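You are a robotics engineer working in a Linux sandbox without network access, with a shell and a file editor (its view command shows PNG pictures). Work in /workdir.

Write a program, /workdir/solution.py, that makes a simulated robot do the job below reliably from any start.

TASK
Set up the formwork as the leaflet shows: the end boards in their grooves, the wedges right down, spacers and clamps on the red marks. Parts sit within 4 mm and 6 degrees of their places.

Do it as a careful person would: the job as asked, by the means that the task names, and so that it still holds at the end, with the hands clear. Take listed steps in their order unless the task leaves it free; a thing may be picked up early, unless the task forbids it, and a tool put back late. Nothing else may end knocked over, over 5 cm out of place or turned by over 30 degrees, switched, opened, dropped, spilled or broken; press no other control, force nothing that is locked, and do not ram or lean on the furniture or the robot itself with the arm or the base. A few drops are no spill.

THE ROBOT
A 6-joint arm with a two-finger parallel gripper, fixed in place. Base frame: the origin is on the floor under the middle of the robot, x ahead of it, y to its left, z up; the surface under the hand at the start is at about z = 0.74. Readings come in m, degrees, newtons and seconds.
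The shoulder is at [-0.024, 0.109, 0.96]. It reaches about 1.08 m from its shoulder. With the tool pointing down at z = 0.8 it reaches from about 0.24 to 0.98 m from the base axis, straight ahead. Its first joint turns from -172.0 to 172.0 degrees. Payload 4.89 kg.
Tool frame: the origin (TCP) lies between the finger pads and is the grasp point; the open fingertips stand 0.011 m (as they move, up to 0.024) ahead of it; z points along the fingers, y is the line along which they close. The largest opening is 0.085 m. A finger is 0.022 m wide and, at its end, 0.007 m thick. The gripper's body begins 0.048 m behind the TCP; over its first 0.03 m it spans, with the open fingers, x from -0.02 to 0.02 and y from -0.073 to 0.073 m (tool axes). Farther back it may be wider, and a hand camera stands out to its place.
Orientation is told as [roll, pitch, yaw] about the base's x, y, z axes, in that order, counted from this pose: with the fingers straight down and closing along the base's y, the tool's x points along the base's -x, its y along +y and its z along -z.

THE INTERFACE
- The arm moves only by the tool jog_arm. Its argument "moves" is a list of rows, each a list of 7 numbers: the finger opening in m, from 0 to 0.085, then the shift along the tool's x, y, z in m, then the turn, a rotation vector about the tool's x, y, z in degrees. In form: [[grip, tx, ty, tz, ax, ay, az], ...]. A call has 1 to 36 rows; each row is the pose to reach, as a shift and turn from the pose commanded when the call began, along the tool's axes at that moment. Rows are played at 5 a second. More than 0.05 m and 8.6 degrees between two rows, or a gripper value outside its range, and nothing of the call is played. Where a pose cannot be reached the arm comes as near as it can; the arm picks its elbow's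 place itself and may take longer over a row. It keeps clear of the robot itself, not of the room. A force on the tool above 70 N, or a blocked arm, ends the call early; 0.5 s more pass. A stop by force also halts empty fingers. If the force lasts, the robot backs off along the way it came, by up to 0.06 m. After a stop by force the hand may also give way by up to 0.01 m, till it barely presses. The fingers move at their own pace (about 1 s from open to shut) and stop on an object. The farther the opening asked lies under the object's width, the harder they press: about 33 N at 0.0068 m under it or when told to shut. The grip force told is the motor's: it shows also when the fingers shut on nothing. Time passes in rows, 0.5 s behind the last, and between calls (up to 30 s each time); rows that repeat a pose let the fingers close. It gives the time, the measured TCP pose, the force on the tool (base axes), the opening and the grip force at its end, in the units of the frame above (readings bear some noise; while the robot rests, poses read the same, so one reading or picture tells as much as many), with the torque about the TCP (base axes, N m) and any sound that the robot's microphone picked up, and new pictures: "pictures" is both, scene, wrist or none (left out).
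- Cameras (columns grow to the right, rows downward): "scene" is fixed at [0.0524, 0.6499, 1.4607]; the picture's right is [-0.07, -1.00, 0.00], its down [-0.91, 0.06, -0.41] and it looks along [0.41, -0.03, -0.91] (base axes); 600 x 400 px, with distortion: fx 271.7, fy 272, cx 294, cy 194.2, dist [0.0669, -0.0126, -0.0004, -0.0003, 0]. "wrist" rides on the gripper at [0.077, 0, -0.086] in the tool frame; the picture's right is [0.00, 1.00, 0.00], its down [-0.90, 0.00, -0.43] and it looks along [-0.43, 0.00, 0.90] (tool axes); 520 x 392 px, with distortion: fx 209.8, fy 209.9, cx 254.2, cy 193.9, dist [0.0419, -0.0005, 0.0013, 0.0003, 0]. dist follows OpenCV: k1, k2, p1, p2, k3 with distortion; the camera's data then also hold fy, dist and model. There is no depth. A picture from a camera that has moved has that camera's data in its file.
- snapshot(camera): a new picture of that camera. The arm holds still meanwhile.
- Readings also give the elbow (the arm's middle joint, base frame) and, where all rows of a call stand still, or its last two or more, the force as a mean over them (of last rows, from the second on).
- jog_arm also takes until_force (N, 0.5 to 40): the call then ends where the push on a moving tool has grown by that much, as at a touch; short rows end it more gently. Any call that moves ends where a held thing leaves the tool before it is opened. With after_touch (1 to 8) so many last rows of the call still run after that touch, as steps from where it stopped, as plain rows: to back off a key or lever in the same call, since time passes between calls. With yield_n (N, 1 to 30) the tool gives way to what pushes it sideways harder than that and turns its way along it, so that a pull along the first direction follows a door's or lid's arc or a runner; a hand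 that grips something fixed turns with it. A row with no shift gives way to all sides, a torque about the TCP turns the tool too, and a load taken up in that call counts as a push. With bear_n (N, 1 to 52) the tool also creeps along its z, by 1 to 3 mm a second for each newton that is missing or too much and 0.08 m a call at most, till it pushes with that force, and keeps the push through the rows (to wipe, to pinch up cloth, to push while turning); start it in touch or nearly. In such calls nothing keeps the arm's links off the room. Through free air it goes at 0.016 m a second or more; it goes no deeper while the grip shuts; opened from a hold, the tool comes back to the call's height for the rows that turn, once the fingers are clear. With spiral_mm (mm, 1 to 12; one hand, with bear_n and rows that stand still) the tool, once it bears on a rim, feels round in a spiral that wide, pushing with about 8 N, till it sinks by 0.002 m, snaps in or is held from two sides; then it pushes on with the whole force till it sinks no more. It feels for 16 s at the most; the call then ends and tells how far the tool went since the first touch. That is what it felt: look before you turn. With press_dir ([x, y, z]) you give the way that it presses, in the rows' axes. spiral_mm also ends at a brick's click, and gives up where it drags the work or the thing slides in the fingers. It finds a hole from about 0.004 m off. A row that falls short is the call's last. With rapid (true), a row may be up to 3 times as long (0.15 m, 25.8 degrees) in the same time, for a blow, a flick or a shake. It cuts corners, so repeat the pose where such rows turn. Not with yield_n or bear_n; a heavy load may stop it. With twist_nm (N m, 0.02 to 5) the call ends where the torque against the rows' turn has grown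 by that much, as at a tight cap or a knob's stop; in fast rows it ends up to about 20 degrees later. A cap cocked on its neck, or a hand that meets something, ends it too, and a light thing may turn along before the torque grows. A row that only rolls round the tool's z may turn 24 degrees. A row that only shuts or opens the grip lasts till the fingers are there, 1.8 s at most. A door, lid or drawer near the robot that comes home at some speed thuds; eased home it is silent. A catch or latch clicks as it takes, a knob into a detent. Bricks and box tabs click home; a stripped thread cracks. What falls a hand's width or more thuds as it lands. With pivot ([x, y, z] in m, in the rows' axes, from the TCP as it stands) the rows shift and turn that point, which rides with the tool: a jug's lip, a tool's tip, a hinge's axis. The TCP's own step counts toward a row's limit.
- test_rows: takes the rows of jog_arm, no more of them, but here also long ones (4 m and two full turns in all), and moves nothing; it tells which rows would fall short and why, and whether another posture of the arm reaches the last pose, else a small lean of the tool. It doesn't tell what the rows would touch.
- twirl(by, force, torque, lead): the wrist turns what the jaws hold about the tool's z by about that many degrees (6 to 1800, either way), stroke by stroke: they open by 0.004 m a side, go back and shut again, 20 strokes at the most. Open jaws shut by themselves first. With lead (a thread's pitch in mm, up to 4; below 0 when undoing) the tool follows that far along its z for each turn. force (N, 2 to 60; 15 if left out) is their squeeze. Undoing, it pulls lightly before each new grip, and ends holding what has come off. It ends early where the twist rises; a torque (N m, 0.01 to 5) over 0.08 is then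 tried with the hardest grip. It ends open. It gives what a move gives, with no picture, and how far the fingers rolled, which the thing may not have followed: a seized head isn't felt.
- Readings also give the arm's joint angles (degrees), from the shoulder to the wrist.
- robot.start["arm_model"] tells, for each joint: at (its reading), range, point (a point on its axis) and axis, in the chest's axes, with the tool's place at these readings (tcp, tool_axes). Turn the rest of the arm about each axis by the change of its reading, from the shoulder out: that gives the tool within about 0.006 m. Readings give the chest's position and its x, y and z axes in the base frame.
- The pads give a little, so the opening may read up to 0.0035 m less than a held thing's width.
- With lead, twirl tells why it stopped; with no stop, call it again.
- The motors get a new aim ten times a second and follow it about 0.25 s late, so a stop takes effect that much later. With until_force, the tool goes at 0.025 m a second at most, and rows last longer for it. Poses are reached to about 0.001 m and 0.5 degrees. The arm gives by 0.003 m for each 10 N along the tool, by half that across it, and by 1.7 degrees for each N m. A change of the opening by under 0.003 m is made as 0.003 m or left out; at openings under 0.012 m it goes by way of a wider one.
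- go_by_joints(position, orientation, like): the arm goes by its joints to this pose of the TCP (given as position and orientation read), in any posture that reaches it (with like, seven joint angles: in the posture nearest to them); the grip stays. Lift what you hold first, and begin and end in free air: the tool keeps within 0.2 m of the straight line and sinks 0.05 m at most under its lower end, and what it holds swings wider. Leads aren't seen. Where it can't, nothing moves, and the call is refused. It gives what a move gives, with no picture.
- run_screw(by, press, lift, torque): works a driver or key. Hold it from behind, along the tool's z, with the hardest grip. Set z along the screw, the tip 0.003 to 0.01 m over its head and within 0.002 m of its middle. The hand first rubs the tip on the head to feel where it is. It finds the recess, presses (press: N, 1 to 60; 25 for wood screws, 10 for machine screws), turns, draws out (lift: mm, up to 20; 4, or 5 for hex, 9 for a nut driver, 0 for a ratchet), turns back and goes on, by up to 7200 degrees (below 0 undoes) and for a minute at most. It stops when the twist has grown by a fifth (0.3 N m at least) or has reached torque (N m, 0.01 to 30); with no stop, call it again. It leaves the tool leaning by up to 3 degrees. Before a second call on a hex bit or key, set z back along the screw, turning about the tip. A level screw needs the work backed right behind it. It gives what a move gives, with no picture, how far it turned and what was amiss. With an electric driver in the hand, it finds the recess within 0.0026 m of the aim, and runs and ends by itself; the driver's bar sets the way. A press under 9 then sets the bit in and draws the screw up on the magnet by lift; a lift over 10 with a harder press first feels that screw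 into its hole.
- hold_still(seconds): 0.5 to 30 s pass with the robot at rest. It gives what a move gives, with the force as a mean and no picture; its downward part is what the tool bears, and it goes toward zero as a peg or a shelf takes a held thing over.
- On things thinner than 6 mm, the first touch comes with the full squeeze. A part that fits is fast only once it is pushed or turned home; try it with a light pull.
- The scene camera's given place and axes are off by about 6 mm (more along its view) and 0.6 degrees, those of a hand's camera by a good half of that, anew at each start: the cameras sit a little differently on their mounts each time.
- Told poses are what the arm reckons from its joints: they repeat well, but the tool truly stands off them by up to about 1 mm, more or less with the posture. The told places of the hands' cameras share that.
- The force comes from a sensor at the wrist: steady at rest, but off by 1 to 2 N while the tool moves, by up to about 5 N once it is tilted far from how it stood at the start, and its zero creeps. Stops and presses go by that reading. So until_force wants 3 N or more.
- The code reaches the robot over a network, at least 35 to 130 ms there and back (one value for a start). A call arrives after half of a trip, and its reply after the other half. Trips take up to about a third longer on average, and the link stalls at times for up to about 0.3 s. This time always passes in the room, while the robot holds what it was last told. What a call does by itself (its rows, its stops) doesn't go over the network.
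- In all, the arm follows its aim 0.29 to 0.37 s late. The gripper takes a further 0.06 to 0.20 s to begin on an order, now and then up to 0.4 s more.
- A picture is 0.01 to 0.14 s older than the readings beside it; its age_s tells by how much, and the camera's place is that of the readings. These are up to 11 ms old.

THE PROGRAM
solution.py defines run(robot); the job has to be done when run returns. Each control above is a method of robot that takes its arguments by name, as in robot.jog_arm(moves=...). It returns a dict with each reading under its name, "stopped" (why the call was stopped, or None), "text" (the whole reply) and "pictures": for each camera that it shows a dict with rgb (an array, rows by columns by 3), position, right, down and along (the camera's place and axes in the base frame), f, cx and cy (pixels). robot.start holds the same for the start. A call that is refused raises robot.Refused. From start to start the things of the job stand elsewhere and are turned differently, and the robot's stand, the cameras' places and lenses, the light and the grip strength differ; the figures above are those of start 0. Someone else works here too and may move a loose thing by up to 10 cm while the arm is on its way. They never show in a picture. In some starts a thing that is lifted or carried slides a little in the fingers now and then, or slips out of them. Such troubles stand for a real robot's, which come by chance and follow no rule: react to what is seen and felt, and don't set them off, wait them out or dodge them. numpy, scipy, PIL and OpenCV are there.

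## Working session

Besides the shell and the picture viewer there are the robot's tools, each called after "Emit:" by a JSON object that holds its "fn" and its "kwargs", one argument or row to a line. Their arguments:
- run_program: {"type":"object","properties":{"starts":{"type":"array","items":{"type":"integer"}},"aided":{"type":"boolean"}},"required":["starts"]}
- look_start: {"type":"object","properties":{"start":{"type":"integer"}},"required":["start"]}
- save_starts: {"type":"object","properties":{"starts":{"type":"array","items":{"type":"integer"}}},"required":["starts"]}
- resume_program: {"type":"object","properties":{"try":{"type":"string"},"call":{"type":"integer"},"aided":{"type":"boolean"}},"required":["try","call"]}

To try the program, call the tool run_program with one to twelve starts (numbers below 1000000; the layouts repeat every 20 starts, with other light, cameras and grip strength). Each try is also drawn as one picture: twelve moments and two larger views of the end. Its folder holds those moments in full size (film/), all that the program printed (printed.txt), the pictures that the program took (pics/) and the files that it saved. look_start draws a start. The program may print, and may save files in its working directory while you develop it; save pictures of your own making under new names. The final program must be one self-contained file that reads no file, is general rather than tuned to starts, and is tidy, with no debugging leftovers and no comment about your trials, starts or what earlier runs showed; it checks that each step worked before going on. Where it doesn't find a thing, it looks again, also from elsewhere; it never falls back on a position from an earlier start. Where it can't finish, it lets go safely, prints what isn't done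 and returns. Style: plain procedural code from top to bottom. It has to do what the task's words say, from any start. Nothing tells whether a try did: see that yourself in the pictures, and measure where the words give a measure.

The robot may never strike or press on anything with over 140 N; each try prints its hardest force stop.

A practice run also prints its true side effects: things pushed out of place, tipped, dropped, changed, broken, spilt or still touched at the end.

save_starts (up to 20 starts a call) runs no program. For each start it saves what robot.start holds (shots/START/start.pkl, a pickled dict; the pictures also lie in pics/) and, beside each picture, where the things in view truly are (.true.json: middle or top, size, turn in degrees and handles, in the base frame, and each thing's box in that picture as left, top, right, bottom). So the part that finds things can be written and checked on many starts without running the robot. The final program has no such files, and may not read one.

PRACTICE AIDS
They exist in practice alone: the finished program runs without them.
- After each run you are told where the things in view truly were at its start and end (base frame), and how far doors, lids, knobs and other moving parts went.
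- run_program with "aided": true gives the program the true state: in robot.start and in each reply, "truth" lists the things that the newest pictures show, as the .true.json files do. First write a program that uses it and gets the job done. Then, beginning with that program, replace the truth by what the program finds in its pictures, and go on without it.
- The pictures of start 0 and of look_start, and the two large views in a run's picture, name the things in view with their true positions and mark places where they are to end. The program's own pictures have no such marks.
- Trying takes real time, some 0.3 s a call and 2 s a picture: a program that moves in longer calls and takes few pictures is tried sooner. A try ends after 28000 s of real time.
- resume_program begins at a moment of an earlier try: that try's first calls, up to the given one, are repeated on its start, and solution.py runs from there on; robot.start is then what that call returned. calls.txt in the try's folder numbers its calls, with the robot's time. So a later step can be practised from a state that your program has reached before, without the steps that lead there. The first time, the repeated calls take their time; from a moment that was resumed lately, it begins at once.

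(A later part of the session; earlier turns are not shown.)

View /workdir/v/a.png

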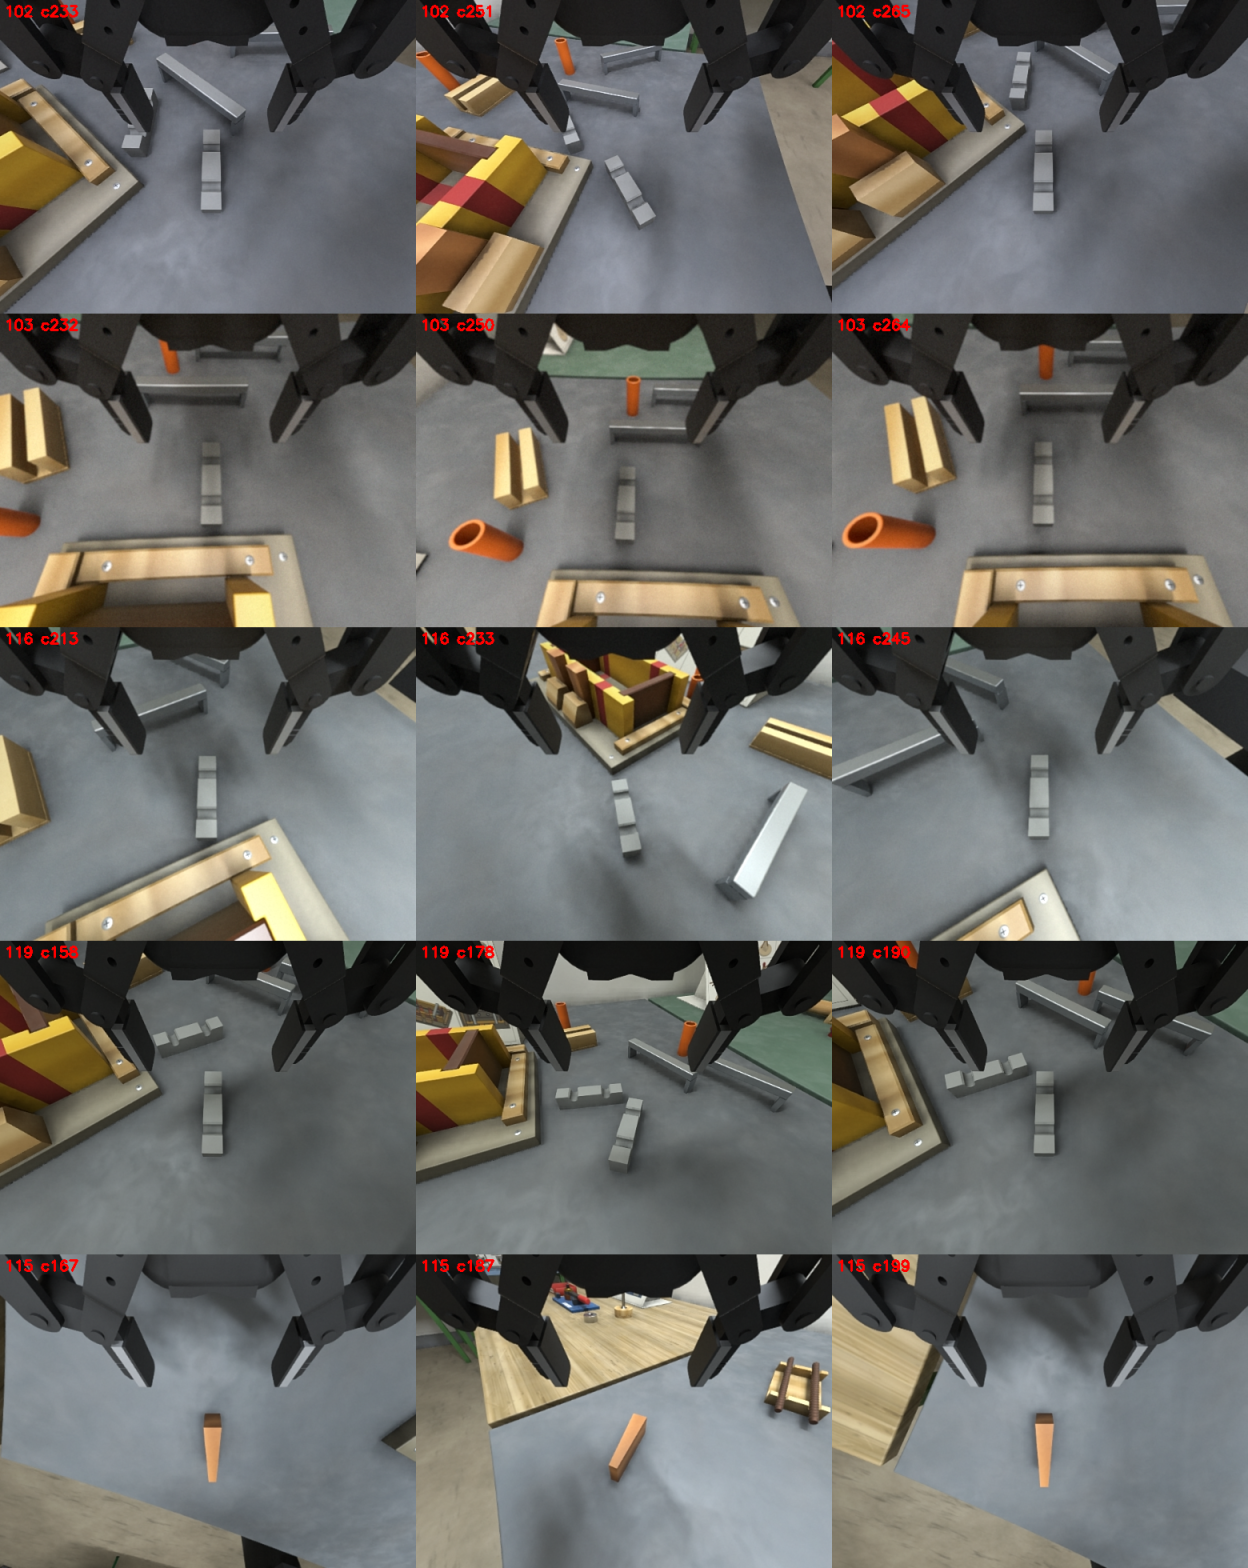

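Emit:
{"fn": "run_program", "kwargs": {
  "starts": [120,121,122,123,124,125,126,127,128,129,135,136]
}}

```text
start 120: the program ran to its end; ended at 696 s after 307 calls; force stops 0; side effects: none; picture: runs/032_start120/film.png
truly, at the start (base frame, m): side board middle [0.273, 0.756, 0.775], turned 45.0 degrees; end board middle [0.61, 0.39, 0.775], turned 23.0 degrees; oak wedge middle [0.669, 0.561, 0.782], turned 147.0 degrees; bar spacer middle [0.455, 0.18, 0.753], turned 57.0 degrees; reinforcing bar middle [0.149, 0.889, 0.757], turned -52.0 degrees; duct pipe middle [0.554, 0.341, 0.775], turned 18.0 degrees; form clamp middle [0.687, 0.277, 0.761], turned -42.0 degrees; side board middle [0.344, 0.895, 0.775], turned 48.0 degrees; end board middle [0.645, 0.45, 0.775], turned 47.0 degrees; oak wedge middle [0.878, 0.571, 0.782], turned -133.0 degrees; bar spacer middle [0.469, 0.353, 0.753], turned -40.0 degrees; reinforcing bar middle [0.174, 0.856, 0.757], turned -52.0 degrees; duct pipe middle [0.738, 0.143, 0.775], turned 109.0 degrees; form clamp middle [0.741, 0.269, 0.761], turned -48.0 degrees; bar rack middle [0.161, 0.873, 0.75], turned -52.0 degrees
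truly, at the end (base frame, m): side board middle [0.475, 0.632, 0.796], turned -45.0 degrees; end board middle [0.341, 0.675, 0.796], turned -45.0 degrees; oak wedge middle [0.402, 0.503, 0.804], turned 135.0 degrees; bar spacer middle [0.493, 0.526, 0.774], turned 45.0 degrees; reinforcing bar middle [0.414, 0.569, 0.783], turned 46.0 degrees; duct pipe middle [0.456, 0.562, 0.796], turned 45.0 degrees; form clamp middle [0.371, 0.646, 0.824], turned -45.0 degrees; side board middle [0.387, 0.543, 0.796], turned 135.0 degrees; end board middle [0.519, 0.5, 0.796], turned 135.0 degrees; oak wedge middle [0.347, 0.557, 0.804], turned -45.0 degrees; bar spacer middle [0.37, 0.647, 0.774], turned 45.0 degrees; reinforcing bar middle [0.449, 0.604, 0.783], turned 45.0 degrees; duct pipe middle [0.407, 0.612, 0.796], turned 146.0 degrees; form clamp middle [0.492, 0.526, 0.824], turned -45.0 degrees; leaflet middle [0.663, 0.779, 0.873], turned -42.0 degrees; bar rack middle [0.161, 0.873, 0.75], turned -52.0 degrees
The formwork is set up.

start 121: the program ran to its end; ended at 717 s after 319 calls; force stops 0; side effects: none; picture: runs/032_start121/film.png
truly, at the start (base frame, m): side board middle [0.599, 0.136, 0.775], turned 169.0 degrees; end board middle [0.551, -0.336, 0.775], turned 3.0 degrees; oak wedge middle [0.747, -0.252, 0.782], turned 29.0 degrees; bar spacer middle [0.367, -0.351, 0.753], turned -39.0 degrees; reinforcing bar middle [0.54, 0.361, 0.757], turned -75.0 degrees; duct pipe middle [0.811, -0.287, 0.775], turned 147.0 degrees; form clamp middle [0.63, -0.473, 0.761], turned -83.0 degrees; side board middle [0.641, 0.229, 0.775], turned 3.0 degrees; end board middle [0.68, -0.333, 0.775], turned -6.0 degrees;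 oak wedge middle [0.788, -0.431, 0.788], turned -95.0 degrees; bar spacer middle [0.491, -0.296, 0.753], turned -66.0 degrees; reinforcing bar middle [0.55, 0.322, 0.757], turned -75.0 degrees; duct pipe middle [0.422, -0.509, 0.775], turned -42.0 degrees; form clamp middle [0.662, -0.569, 0.761], turned -86.0 degrees
truly, at the end (base frame, m): side board middle [0.557, -0.09, 0.796], turned 90.0 degrees; end board middle [0.62, -0.215, 0.796], turned 90.0 degrees; oak wedge middle [0.539, -0.128, 0.804], turned 90.0 degrees; bar spacer middle [0.619, -0.177, 0.774], turned 0.0 degrees; reinforcing bar middle [0.595, -0.089, 0.783], turned -180.0 degrees; duct pipe middle [0.62, -0.055, 0.796], turned 160.0 degrees; form clamp middle [0.62, -0.005, 0.824], turned -90.0 degrees; side board middle [0.682, -0.09, 0.796], turned -90.0 degrees; end board middle [0.619, 0.035, 0.796], turned 90.0 degrees; oak wedge middle [0.539, -0.052, 0.804], turned -90.0 degrees; bar spacer middle [0.619, -0.003, 0.774], turned 0.0 degrees; reinforcing bar middle [0.645, -0.089, 0.783], turned -180.0 degrees; duct pipe middle [0.62, -0.125, 0.796], turned -7.0 degrees; form clamp middle [0.62, -0.175, 0.824], turned -90.0 degrees; leaflet middle [0.944, 0.038, 0.873], turned -84.0 degrees; wedge stand middle [0.791, -0.397, 0.758], turned -95.0 degrees
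The formwork is set up.

start 122: the program ran to its end; ended at 894 s after 377 calls; force stops 0; side effects: none; picture: runs/032_start122/film.png
truly, at the start (base frame, m): side board middle [0.245, 0.725, 0.775], turned -132.0 degrees; end board middle [0.678, 0.395, 0.775], turned 48.0 degrees; oak wedge middle [0.622, 0.62, 0.782], turned -165.0 degrees; bar spacer middle [0.486, 0.282, 0.753], turned 177.0 degrees; reinforcing bar middle [0.061, 0.831, 0.757], turned -20.0 degrees; duct pipe middle [0.816, 0.549, 0.775], turned 17.0 degrees; form clamp middle [0.608, 0.295, 0.761], turned -47.0 degrees; side board middle [0.245, 0.846, 0.775], turned 47.0 degrees; end board middle [0.697, 0.434, 0.775], turned 54.0 degrees; oak wedge middle [0.769, 0.456, 0.788], turned -50.0 degrees; bar spacer middle [0.566, 0.377, 0.753], turned -5.0 degrees; reinforcing bar middle [0.099, 0.818, 0.757], turned -20.0 degrees; duct pipe middle [0.77, 0.307, 0.775], turned 125.0 degrees; form clamp middle [0.717, 0.153, 0.761], turned -5.0 degrees; wedge stand middle [0.747, 0.482, 0.758], turned -50.0 degrees
truly, at the end (base frame, m): side board middle [0.475, 0.631, 0.796], turned -45.0 degrees; end board middle [0.342, 0.675, 0.796], turned 135.0 degrees; oak wedge middle [0.401, 0.503, 0.804], turned 135.0 degrees; bar spacer middle [0.493, 0.526, 0.774], turned -135.0 degrees; reinforcing bar middle [0.414, 0.57, 0.783], turned 45.0 degrees; duct pipe middle [0.407, 0.611, 0.796], turned 34.0 degrees; form clamp middle [0.491, 0.527, 0.824], turned -45.0 degrees; side board middle [0.387, 0.543, 0.796], turned 135.0 degrees; end board middle [0.519, 0.499, 0.796], turned 135.0 degrees; oak wedge middle [0.347, 0.557, 0.804], turned -45.0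 degrees; bar spacer middle [0.37, 0.649, 0.774], turned 45.0 degrees; reinforcing bar middle [0.449, 0.604, 0.783], turned 45.0 degrees; duct pipe middle [0.456, 0.562, 0.796], turned 155.0 degrees; form clamp middle [0.371, 0.647, 0.824], turned -45.0 degrees; leaflet middle [0.609, 0.831, 0.873], turned -43.0 degrees; wedge stand middle [0.747, 0.482, 0.758], turned -50.0 degrees
wedge: the part slipped out of the fingers
The formwork is set up.

start 123: the program ran to its end; ended at 711 s after 308 calls; force stops 0; side effects: none; picture: runs/032_start123/film.png
truly, at the start (base frame, m): side board middle [0.336, 0.698, 0.775], turned -132.0 degrees; end board middle [0.703, 0.32, 0.775], turned 47.0 degrees; oak wedge middle [0.832, 0.436, 0.788], turned -21.0 degrees; bar spacer middle [0.626, 0.158, 0.753], turned 128.0 degrees; reinforcing bar middle [0.228, 0.812, 0.757], turned -61.0 degrees; duct pipe middle [0.765, 0.487, 0.775], turned 77.0 degrees; form clamp middle [0.767, 0.224, 0.761], turned -46.0 degrees; side board middle [0.308, 0.746, 0.775], turned 45.0 degrees; end board middle [0.76, 0.36, 0.775], turned 62.0 degrees; oak wedge middle [0.895, 0.411, 0.788], turned -21.0 degrees; bar spacer middle [0.647, 0.311, 0.753], turned 134.0 degrees; reinforcing bar middle [0.247, 0.776, 0.757], turned -61.0 degrees; duct pipe middle [0.858, 0.192, 0.775], turned -14.0 degrees; form clamp middle [0.791, 0.084, 0.761], turned -48.0 degrees
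truly, at the end (base frame, m): side board middle [0.458, 0.472, 0.796], turned 135.0 degrees; end board middle [0.414, 0.604, 0.796], turned 135.0 degrees; oak wedge middle [0.472, 0.432, 0.804], turned 135.0 degrees; bar spacer middle [0.563, 0.454, 0.774], turned -135.0 degrees; reinforcing bar middle [0.484, 0.498, 0.783], turned -135.0 degrees; duct pipe middle [0.527, 0.491, 0.796], turned 75.0 degrees; form clamp middle [0.562, 0.456, 0.824], turned -45.0 degrees; side board middle [0.546, 0.56, 0.796], turned -45.0 degrees; end board middle [0.59, 0.428, 0.796], turned 135.0 degrees; oak wedge middle [0.418, 0.486, 0.804], turned 135.0 degrees; bar spacer middle [0.441, 0.576, 0.774], turned -135.0 degrees; reinforcing bar middle [0.52, 0.533, 0.783], turned -135.0 degrees; duct pipe middle [0.477, 0.541, 0.796], turned 19.0 degrees; form clamp middle [0.442, 0.576, 0.824], turned -45.0 degrees; leaflet middle [0.736, 0.766, 0.873], turned -43.0 degrees; bar rack middle [0.238, 0.794, 0.75], turned -61.0 degrees
The formwork is set up.

start 124: the program ran to its end; ended at 780 s after 337 calls; force stops 0; side effects: none; picture: runs/032_start124/film.png
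truly, at the start (base frame, m): side board middle [0.686, 0.375, 0.775], turned 176.0 degrees; end board middle [0.648, -0.134, 0.775], turned 7.0 degrees; oak wedge middle [0.861, -0.168, 0.782], turned -66.0 degrees; bar spacer middle [0.434, -0.141, 0.753], turned -139.0 degrees; reinforcing bar middle [0.555, 0.609, 0.757], turned -87.0 degrees; duct pipe middle [0.64, -0.353, 0.775], turned -173.0 degrees; form clamp middle [0.673, -0.249, 0.761], turned -91.0 degrees; side board middle [0.664, 0.46, 0.775], turned 5.0 degrees; end board middle [0.735, -0.123, 0.775], turned -9.0 degrees; oak wedge middle [0.799, -0.15, 0.788], turned -89.0 degrees; bar spacer middle [0.593, -0.077, 0.753], turned 103.0 degrees; reinforcing bar middle [0.557, 0.568, 0.757], turned -87.0 degrees; duct pipe middle [0.861, -0.229, 0.775], turned 173.0 degrees; form clamp middle [0.595, -0.298, 0.761], turned -88.0 degrees
truly, at the end (base frame, m): side board middle [0.681, 0.16, 0.796], turned -90.0 degrees; end board middle [0.619, 0.034, 0.796], turned 90.0 degrees; oak wedge middle [0.539, 0.198, 0.804], turned -90.0 degrees; bar spacer middle [0.619, 0.243, 0.774], turned -180.0 degrees; reinforcing bar middle [0.594, 0.161, 0.783], turned 0.0 degrees; duct pipe middle [0.62, 0.125, 0.796], turned -129.0 degrees; form clamp middle [0.619, 0.075, 0.824], turned -90.0 degrees; side board middle [0.557, 0.16, 0.796], turned 90.0 degrees; end board middle [0.619, 0.284, 0.796], turned 90.0 degrees; oak wedge middle [0.539, 0.122, 0.804], turned -90.0 degrees; bar spacer middle [0.619, 0.073, 0.774], turned -180.0 degrees; reinforcing bar middle [0.643, 0.16, 0.783], turned 0.0 degrees; duct pipe middle [0.62, 0.195, 0.796], turned -156.0 degrees; form clamp middle [0.62,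 0.245, 0.824], turned -90.0 degrees; leaflet middle [0.96, 0.158, 0.873], turned -87.0 degrees; wedge stand middle [0.798, -0.116, 0.758], turned -89.0 degrees
The formwork is set up.

start 125: the program ran to its end; ended at 984 s after 393 calls; force stops 0; side effects: none; picture: runs/032_start125/film.png
truly, at the start (base frame, m): side board middle [0.253, 0.564, 0.775], turned -130.0 degrees; end board middle [0.681, 0.318, 0.775], turned 35.0 degrees; oak wedge middle [0.668, 0.462, 0.782], turned -147.0 degrees; bar spacer middle [0.472, 0.15, 0.753], turned 149.0 degrees; reinforcing bar middle [0.1, 0.746, 0.757], turned -23.0 degrees; duct pipe middle [0.903, 0.268, 0.775], turned -93.0 degrees; form clamp middle [0.733, 0.137, 0.761], turned 152.0 degrees; side board middle [0.288, 0.729, 0.775], turned 57.0 degrees; end board middle [0.732, 0.345, 0.775], turned 51.0 degrees; oak wedge middle [0.82, 0.339, 0.788], turned -43.0 degrees; bar spacer middle [0.67, 0.237, 0.753], turned -68.0 degrees; reinforcing bar middle [0.138, 0.73, 0.757], turned -23.0 degrees; duct pipe middle [0.826, 0.25, 0.775], turned -135.0 degrees; form clamp middle [0.805, 0.065, 0.761], turned -67.0 degrees; wedge stand middle [0.795, 0.362, 0.758], turned -43.0 degrees
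truly, at the end (base frame, m): side board middle [0.422, 0.437, 0.796], turned 135.0 degrees; end board middle [0.378, 0.569, 0.796], turned 135.0 degrees; oak wedge middle [0.383, 0.45, 0.804], turned -45.0 degrees; bar spacer middle [0.527, 0.42, 0.774], turned -135.0 degrees; reinforcing bar middle [0.448, 0.463, 0.783], turned -135.0 degrees; duct pipe middle [0.442, 0.505, 0.796], turned -63.0 degrees; form clamp middle [0.407, 0.541, 0.824], turned 135.0 degrees; side board middle [0.511, 0.525, 0.796], turned -45.0 degrees; end board middle [0.555, 0.393, 0.796], turned 135.0 degrees; oak wedge middle [0.437, 0.397, 0.804], turned -45.0 degrees; bar spacer middle [0.405, 0.541, 0.774], turned 45.0 degrees; reinforcing bar middle [0.484, 0.498, 0.783], turned -135.0 degrees; duct pipe middle [0.491, 0.456, 0.796], turned -111.0 degrees; form clamp middle [0.527, 0.421, 0.824], turned -45.0 degrees; leaflet middle [0.744, 0.632, 0.873], turned -45.0 degrees; wedge stand middle [0.795, 0.362, 0.758], turned -43.0 degrees
end board: the part slipped out of the fingers
spacer: the fingers did not close on the part
The formwork is set up.

start 126: the program ran to its end; ended at 719 s after 319 calls; force stops 0; side effects: none; picture: runs/032_start126/film.png
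truly, at the start (base frame, m): side board middle [0.397, 0.658, 0.775], turned 53.0 degrees; end board middle [0.731, 0.309, 0.775], turned 43.0 degrees; oak wedge middle [0.674, 0.545, 0.782], turned -17.0 degrees; bar spacer middle [0.656, 0.179, 0.753], turned -31.0 degrees; reinforcing bar middle [0.245, 0.828, 0.757], turned -34.0 degrees; duct pipe middle [0.474, 0.186, 0.775], turned -10.0 degrees; form clamp middle [0.782, 0.17, 0.761], turned -33.0 degrees; side board middle [0.349, 0.743, 0.775], turned 46.0 degrees; end board middle [0.83, 0.324, 0.775], turned 57.0 degrees; oak wedge middle [0.914, 0.35, 0.788], turned -41.0 degrees; bar spacer middle [0.678, 0.246, 0.753], turned -60.0 degrees; reinforcing bar middle [0.279, 0.805, 0.757], turned -34.0 degrees; duct pipe middle [0.953, 0.239, 0.775], turned -114.0 degrees; form clamp middle [0.813, 0.077, 0.761], turned -46.0 degrees; wedge stand middle [0.889, 0.372, 0.758], turned -41.0 degrees
truly, at the end (base frame, m): side board middle [0.582, 0.525, 0.796], turned -45.0 degrees; end board middle [0.449, 0.569, 0.796], turned 135.0 degrees; oak wedge middle [0.507, 0.397, 0.804], turned -45.0 degrees; bar spacer middle [0.599, 0.42, 0.774], turned 45.0 degrees; reinforcing bar middle [0.52, 0.465, 0.783], turned -135.0 degrees; duct pipe middle [0.562, 0.456, 0.796], turned 7.0 degrees; form clamp middle [0.478, 0.541, 0.824], turned -45.0 degrees; side board middle [0.493, 0.437, 0.796], turned 135.0 degrees; end board middle [0.626, 0.393, 0.796], turned 135.0 degrees; oak wedge middle [0.454, 0.451, 0.804], turned 135.0 degrees; bar spacer middle [0.479, 0.541, 0.774], turned 45.0 degrees; reinforcing bar middle [0.555, 0.5, 0.783], turned -135.0 degrees; duct pipe middle [0.513, 0.506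, 0.796], turned -92.0 degrees; form clamp middle [0.598, 0.421, 0.824], turned -45.0 degrees; leaflet middle [0.777, 0.681, 0.873], turned -40.0 degrees; bar rack middle [0.262, 0.816, 0.75], turned -34.0 degrees
The formwork is set up.

start 127: the program ran to its end; ended at 702 s after 314 calls; force stops 0; side effects: none; picture: runs/032_start127/film.png
truly, at the start (base frame, m): side board middle [0.274, 0.717, 0.775], turned -133.0 degrees; end board middle [0.664, 0.388, 0.775], turned 36.0 degrees; oak wedge middle [0.682, 0.629, 0.782], turned 30.0 degrees; bar spacer middle [0.439, 0.296, 0.753], turned 79.0 degrees; reinforcing bar middle [0.14, 0.858, 0.757], turned -29.0 degrees; duct pipe middle [0.563, 0.311, 0.775], turned 160.0 degrees; form clamp middle [0.875, 0.365, 0.761], turned -63.0 degrees; side board middle [0.405, 0.774, 0.775], turned 43.0 degrees; end board middle [0.754, 0.422, 0.775], turned 36.0 degrees; oak wedge middle [0.834, 0.447, 0.788], turned -43.0 degrees; bar spacer middle [0.7, 0.278, 0.753], turned -139.0 degrees; reinforcing bar middle [0.176, 0.838, 0.757], turned -29.0 degrees; duct pipe middle [0.914, 0.487, 0.775], turned -22.0 degrees; form clamp middle [0.669, 0.16, 0.761], turned -37.0 degrees
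truly, at the end (base frame, m): side board middle [0.458, 0.542, 0.796], turned 135.0 degrees; end board middle [0.413, 0.675, 0.796], turned 136.0 degrees; oak wedge middle [0.472, 0.503, 0.804], turned 135.0 degrees; bar spacer middle [0.442, 0.647, 0.774], turned 45.0 degrees; reinforcing bar middle [0.485, 0.57, 0.783], turned -135.0 degrees; duct pipe middle [0.526, 0.562, 0.796], turned -171.0 degrees; form clamp middle [0.563, 0.527, 0.824], turned -45.0 degrees; side board middle [0.546, 0.632, 0.796], turned -45.0 degrees; end board middle [0.591, 0.498, 0.796], turned 136.0 degrees; oak wedge middle [0.419, 0.556, 0.804], turned -45.0 degrees; bar spacer middle [0.564, 0.526, 0.774], turned -135.0 degrees; reinforcing bar middle [0.52, 0.605, 0.783], turned -134.0 degrees; duct pipe middle [0.477, 0.611, 0.796], turned -6.0 degrees; form clamp middle [0.442, 0.647, 0.824], turned -45.0 degrees; leaflet middle [0.772, 0.738, 0.873], turned -44.0 degrees; wedge stand middle [0.809, 0.471, 0.758], turned -43.0 degrees
The formwork is set up.

start 128: the program ran to its end; ended at 761 s after 330 calls; force stops 0; side effects: none; picture: runs/032_start128/film.png
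truly, at the start (base frame, m): side board middle [0.39, 0.708, 0.775], turned -143.0 degrees; end board middle [0.699, 0.263, 0.775], turned 57.0 degrees; oak wedge middle [0.78, 0.421, 0.788], turned -44.0 degrees; bar spacer middle [0.43, 0.25, 0.753], turned 55.0 degrees; reinforcing bar middle [0.301, 0.926, 0.757], turned -57.0 degrees; duct pipe middle [0.659, 0.586, 0.775], turned 175.0 degrees; form clamp middle [0.847, 0.301, 0.761], turned -51.0 degrees; side board middle [0.351, 0.767, 0.775], turned 48.0 degrees; end board middle [0.738, 0.349, 0.775], turned 34.0 degrees; oak wedge middle [0.828, 0.374, 0.788], turned -44.0 degrees; bar spacer middle [0.588, 0.201, 0.753], turned -18.0 degrees; reinforcing bar middle [0.323, 0.891, 0.757], turned -57.0 degrees; duct pipe middle [0.718, 0.525, 0.775], turned -157.0 degrees; form clamp middle [0.645, 0.081, 0.761], turned -48.0 degrees; wedge stand middle [0.804, 0.398, 0.758], turned -44.0 degrees
truly, at the end (base frame, m): side board middle [0.459, 0.472, 0.796], turned 135.0 degrees; end board middle [0.591, 0.428, 0.796], turned 135.0 degrees; oak wedge middle [0.472, 0.432, 0.804], turned -45.0 degrees; bar spacer middle [0.441, 0.577, 0.774], turned 45.0 degrees; reinforcing bar middle [0.485, 0.498, 0.783], turned -135.0 degrees; duct pipe middle [0.477, 0.541, 0.796], turned -178.0 degrees; form clamp middle [0.562, 0.456, 0.824], turned -45.0 degrees; side board middle [0.547, 0.56, 0.796], turned -45.0 degrees; end board middle [0.414, 0.604, 0.796], turned 135.0 degrees; oak wedge middle [0.418, 0.486, 0.804], turned -45.0 degrees; bar spacer middle [0.564, 0.455, 0.774], turned 45.0 degrees; reinforcing bar middle [0.52, 0.534, 0.783], turned -135.0 degrees; duct pipe middle [0.527, 0.491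, 0.796], turned -158.0 degrees; form clamp middle [0.443, 0.576, 0.824], turned -45.0 degrees; leaflet middle [0.763, 0.74, 0.873], turned -43.0 degrees; wedge stand middle [0.804, 0.398, 0.758], turned -44.0 degrees
The formwork is set up.

start 129: the program ran to its end; ended at 780 s after 329 calls; force stops 0; side effects: none; picture: runs/032_start129/film.png
truly, at the start (base frame, m): side board middle [0.208, 0.758, 0.775], turned -134.0 degrees; end board middle [0.64, 0.506, 0.775], turned 52.0 degrees; oak wedge middle [0.651, 0.594, 0.782], turned -155.0 degrees; bar spacer middle [0.362, 0.363, 0.753], turned -138.0 degrees; reinforcing bar middle [0.186, 0.987, 0.757], turned -53.0 degrees; duct pipe middle [0.553, 0.209, 0.775], turned -157.0 degrees; form clamp middle [0.761, 0.436, 0.761], turned -54.0 degrees; side board middle [0.248, 0.878, 0.775], turned 38.0 degrees; end board middle [0.697, 0.512, 0.775], turned 47.0 degrees; oak wedge middle [0.767, 0.535, 0.788], turned -45.0 degrees; bar spacer middle [0.591, 0.453, 0.753], turned -25.0 degrees; reinforcing bar middle [0.211, 0.954, 0.757], turned -53.0 degrees; duct pipe middle [0.591, 0.321, 0.775], turned -41.0 degrees; form clamp middle [0.715, 0.205, 0.761], turned -34.0 degrees
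truly, at the end (base frame, m): side board middle [0.476, 0.702, 0.796], turned -45.0 degrees; end board middle [0.52, 0.569, 0.796], turned 135.0 degrees; oak wedge middle [0.401, 0.574, 0.804], turned 135.0 degrees; bar spacer middle [0.49, 0.599, 0.774], turned -135.0 degrees; reinforcing bar middle [0.414, 0.64, 0.783], turned 45.0 degrees; duct pipe middle [0.406, 0.682, 0.796], turned -112.0 degrees; form clamp middle [0.492, 0.597, 0.824], turned -45.0 degrees; side board middle [0.387, 0.613, 0.796], turned 135.0 degrees; end board middle [0.343, 0.745, 0.796], turned 135.0 degrees; oak wedge middle [0.347, 0.628, 0.804], turned -45.0 degrees; bar spacer middle [0.371, 0.718, 0.774], turned 45.0 degrees; reinforcing bar middle [0.449, 0.675, 0.783], turned 45.0 degrees; duct pipe middle [0.456, 0.633, 0.796], turned -15.0 degrees; form clamp middle [0.371, 0.718, 0.824], turned -45.0 degrees; leaflet middle [0.713, 0.854, 0.873], turned -41.0 degrees; bar rack middle [0.199, 0.97, 0.75], turned -53.0 degrees
The formwork is set up.

start 135: the program ran to its end; ended at 893 s after 390 calls; force stops 0; side effects: none; picture: runs/032_start135/film.png
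truly, at the start (base frame, m): side board middle [0.673, 0.291, 0.775], turned 165.0 degrees; end board middle [0.76, -0.159, 0.775], turned 8.0 degrees; oak wedge middle [0.811, -0.235, 0.782], turned -142.0 degrees; bar spacer middle [0.432, -0.224, 0.753], turned 72.0 degrees; reinforcing bar middle [0.693, 0.488, 0.757], turned -72.0 degrees; duct pipe middle [0.807, 0.05, 0.775], turned 101.0 degrees; form clamp middle [0.537, -0.325, 0.761], turned -87.0 degrees; side board middle [0.654, 0.375, 0.775], turned 4.0 degrees; end board middle [0.71, -0.201, 0.775], turned 11.0 degrees; oak wedge middle [0.988, -0.234, 0.757], turned 4.0 degrees; bar spacer middle [0.537, -0.186, 0.753], turned 121.0 degrees; reinforcing bar middle [0.706, 0.449, 0.757], turned -72.0 degrees; duct pipe middle [0.724, -0.448, 0.775], turned -179.0 degrees; form clamp middle [0.605, -0.406, 0.761], turned 83.0 degrees; wedge stand middle [0.89, -0.178, 0.758], turned -63.0 degrees
truly, at the end (base frame, m): side board middle [0.557, 0.06, 0.796], turned 90.0 degrees; end board middle [0.619, 0.185, 0.796], turned 90.0 degrees; oak wedge middle [0.539, 0.022, 0.804], turned -90.0 degrees; bar spacer middle [0.62, 0.143, 0.774], turned 180.0 degrees; reinforcing bar middle [0.595, 0.061, 0.783], turned 180.0 degrees; duct pipe middle [0.62, 0.025, 0.796], turned 94.0 degrees; form clamp middle [0.619, 0.145, 0.824], turned -90.0 degrees; side board middle [0.682, 0.06, 0.796], turned -90.0 degrees; end board middle [0.62, -0.065, 0.796], turned 90.0 degrees; oak wedge middle [0.539, 0.098, 0.804], turned -90.0 degrees; bar spacer middle [0.619, -0.023, 0.774], turned -180.0 degrees; reinforcing bar middle [0.644, 0.06, 0.783], turned 180.0 degrees; duct pipe middle [0.62, 0.096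, 0.796], turned -131.0 degrees; form clamp middle [0.62, -0.025, 0.824], turned 90.0 degrees; leaflet middle [0.952, 0.135, 0.873], turned -87.0 degrees; bar rack middle [0.7, 0.469, 0.75], turned -72.0 degrees
clamp: the part slipped out of the fingers
The formwork is set up.

start 136: the program ran to its end; ended at 975 s after 391 calls; force stops 0; side effects: none; picture: runs/032_start136/film.png
truly, at the start (base frame, m): side board middle [0.615, 0.367, 0.775], turned -178.0 degrees; end board middle [0.644, -0.178, 0.775], turned 24.0 degrees; oak wedge middle [0.727, -0.125, 0.747], turned 25.0 degrees; bar spacer middle [0.439, -0.129, 0.753], turned -118.0 degrees; reinforcing bar middle [0.739, 0.549, 0.757], turned -61.0 degrees; duct pipe middle [0.796, 0.003, 0.775], turned -148.0 degrees; form clamp middle [0.577, -0.276, 0.761], turned -83.0 degrees; side board middle [0.665, 0.425, 0.775], turned -2.0 degrees; end board middle [0.697, -0.176, 0.775], turned 4.0 degrees; oak wedge middle [0.779, -0.266, 0.788], turned -79.0 degrees; bar spacer middle [0.555, -0.13, 0.753], turned -113.0 degrees; reinforcing bar middle [0.759, 0.513, 0.757], turned -61.0 degrees; duct pipe middle [0.743, -0.027, 0.775], turned 33.0 degrees; form clamp middle [0.481, -0.396, 0.761], turned -147.0 degrees; wedge stand middle [0.772, -0.232, 0.758], turned -79.0 degrees
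truly, at the end (base frame, m): side board middle [0.683, 0.109, 0.796], turned -90.0 degrees; end board middle [0.62, -0.015, 0.796], turned 90.0 degrees; oak wedge middle [0.539, 0.149, 0.804], turned -90.0 degrees; bar spacer middle [0.62, 0.023, 0.774], turned 0.0 degrees; reinforcing bar middle [0.645, 0.11, 0.783], turned -180.0 degrees; duct pipe middle [0.62, 0.075, 0.796], turned -136.0 degrees; form clamp middle [0.621, 0.195, 0.824], turned -90.0 degrees; side board middle [0.558, 0.11, 0.796], turned 90.0 degrees; end board middle [0.62, 0.234, 0.796], turned 90.0 degrees; oak wedge middle [0.539, 0.072, 0.804], turned -90.0 degrees; bar spacer middle [0.62, 0.197, 0.774], turned 0.0 degrees; reinforcing bar middle [0.595, 0.111, 0.783], turned 180.0 degrees; duct pipe middle [0.62, 0.145, 0.796], turned 45.0 degrees; form clamp middle [0.62, 0.025, 0.824], turned -90.0 degrees; leaflet middle [0.945, 0.105, 0.873], turned -90.0 degrees; bar rack middle [0.749, 0.531, 0.75], turned -60.0 degrees
wedge: the part slipped out of the fingers
The formwork is set up.
```

```bash
cd /workdir && cmp solution.py final_a.py && echo same && wc -l solution.py && python -m py_compile solution.py && echo compiles && grep -nE "open\(|pickle|np\.load|imread|truth|imwrite" solution.py | head; ls; cat chk.py; head -30 e031.txt
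```

```text
same
1968 solution.py
compiles
__pycache__
cal.pkl
chk.py
cols.pkl
e030.txt
e031.txt
e1.py
ed.py
explore_base.py
final_a.py
h.py
held.pkl
m2.py
m3.py
m4.py
m_parts.py
m_plate.py
meas.py
mk.sh
mkres.py
ov.py
ovm.py
pics
plate.pkl
plate_ref.pkl
plates.pkl
q1.py
q2.py
q3.py
q4.py
q5.py
q6.py
q7.py
runs
shots
show.py
solution.py
src
src_v1
src_v2
src_v3
src_v4
src_v5
start0
sv.py
t0.py
t1.py
t10.py
t11.py
t12.py
t13.py
t14.py
t15.py
t16.py
t17.py
t18.py
t19.py
t2.py
t20.py
t21.py
t22.py
t23.py
t24.py
t25.py
t26.py
t27.py
t28.py
t29.out
t29.py
t3.py
t30.py
t31.py
t32.py
t33.py
t34.py
t35.py
t36.py
t37.py
t38.py
t39.py
t4.py
t40.py
t41.py
t42.py
t43.py
t44.py
t45.py
t5.py
t6.py
t7.py
t8.py
t9.py
tr.sh
v
x_dev.py
x_survey.py
x_track.py
import glob,pickle,os,sys,numpy as np
if not os.path.exists('plate_ref.pkl'):
    R={}
    for f in glob.glob('runs/0{}_*/log.pkl'.format('[12][0-9]')):
        n=int(f.split('start')[1].split('/')[0])%20
        if len(R.get(n,[]))<4:
            p=pickle.load(open(f,'rb'))['plate']
            if isinstance(p,dict) and p.get('pose') is not None: R.setdefault(n,[]).append([*p['pose'][:2,3],np.degrees(np.arctan2(p['pose'][1,0],p['pose'][0,0]))])
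    pickle.dump({n:np.median(v,0) for n,v in R.items()},open('plate_ref.pkl','wb'))
REF=pickle.load(open('plate_ref.pkl','rb'))
K=['side','end','wedge','spacer','bar','pipe','clamp']*2
HOME=dict(side=(0,62.4,796,0),end=(125,0,796,0),wedge=(38,-81,804,0),spacer=(85,0,774,90),bar=(0,25,783,90),pipe=(35,0,796,None),clamp=(85,0,824,0))
for line in open(sys.argv[1]):
    s,rest=line.split(':'); x0,y0,a=REF[int(s)%20]; c,sn=np.cos(np.radians(a)),np.sin(np.radians(a)); worst=(0,''); wt=0; seen=set()
    for k,part in zip(K,rest.split(';')):
        x,y,z,t=map(float,part.split()); u,v=(x-x0)*c+(y-y0)*sn,-(x-x0)*sn+(y-y0)*c; hu,hv,hz,ht=HOME[k]
        d=np.linalg.norm([abs(u)-hu,(v if k=='wedge' else abs(v))-hv,z-hz]); worst=max(worst,(d,k)); seen.add((k,np.sign(u if hu else v)))
        if ht is not None: wt=max(wt,abs((t-a-ht+90)%180-90))
    print(s,'places filled',len(seen),'worst %.1f mm (%s)'%worst,'worst turn %.1f'%wt)
110: 557 110 796 90; 620 -15 796 90; 539 72 804 -90; 619 23 774 -180; 595 111 783 180; 620 145 796 115; 621 25 824 -90; 682 110 796 -90; 619 235 796 90; 539 148 804 -90; 619 195 774 -180; 644 111 783 180; 620 75 796 -2; 619 194 824 -90
111: 557 10 796 90; 619 136 796 90; 539 -28 804 90; 619 96 774 -180; 595 10 783 -179; 620 -25 796 164; 620 -75 824 -90; 683 11 796 -90; 619 -114 796 90; 539 48 804 90; 621 -77 774 0; 645 11 783 -179; 620 46 796 170; 620 95 824 90
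112: 458 472 796 135; 413 605 796 135; 418 486 804 135; 443 575 774 -136; 484 498 783 -135; 527 491 796 -161; 562 456 824 135; 546 561 796 -45; 590 428 796 135; 472 432 804 -45; 563 454 774 45; 520 533 783 -135; 477 541 796 -127; 442 576 824 135
113: 557 61 796 90; 619 -65 796 89; 539 22 804 -90; 619 146 774 -180; 595 60 783 -180; 620 25 796 14; 620 145 824 -90; 682 60 796 -90; 619 185 796 90; 539 98 804 -90; 620 -23 774 -179; 645 60 783 -180; 620 95 796 -123; 620 -26 824 -90
114: 511 525 796 -45; 556 392 796 135; 437 397 804 135; 405 542 774 -135; 449 463 783 -135; 442 505 796 148; 406 541 824 -45; 423 436 796 135; 378 568 796 135; 382 450 804 135; 525 422 774 45; 484 498 783 -135; 491 456 796 -113; 527 421 824 135
115: 558 61 796 90; 620 185 796 90; 539 22 804 -90; 620 146 774 180; 595 61 783 180; 620 25 796 94; 621 145 824 -90; 683 60 796 -90; 620 -64 796 90; 539 98 804 90; 620 -25 774 -180; 645 61 783 180; 620 95 796 -132; 620 -25 824 90
116: 683 110 796 -90; 620 -15 796 90; 539 148 804 -90; 619 23 774 0; 644 110 783 -180; 620 145 796 -144; 620 195 824 -90; 557 110 796 90; 619 235 796 90; 539 72 804 -90; 620 196 774 0; 595 109 783 180; 620 75 796 50; 620 25 824 -90
117: 475 561 796 -45; 343 604 796 135; 401 432 804 135; 493 455 774 -135; 413 499 783 -135; 456 491 796 31; 492 456 824 -45; 387 472 796 135; 519 428 796 135; 348 486 804 -45; 370 577 774 45; 449 534 783 -134; 406 541 796 -122; 372 576 824 135
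118: 683 160 796 -90; 621 35 796 90; 540 198 804 -90; 620 74 774 0; 596 160 783 0; 620 125 796 89; 621 246 824 -90; 558 160 796 90; 621 285 796 -90; 540 122 804 90; 621 246 774 0; 645 160 783 0; 620 195 796 67; 621 75 824 90
119: 682 110 796 -90; 619 235 796 90; 539 72 804 -90; 620 24 774 0; 595 110 783 180; 620 75 796 -160; 620 25 824 -90; 557 110 796 90; 620 -15 796 90; 539 148 804 90; 620 196 774 0; 644 110 783 -180; 620 145 796 43; 620 195 824 90
```

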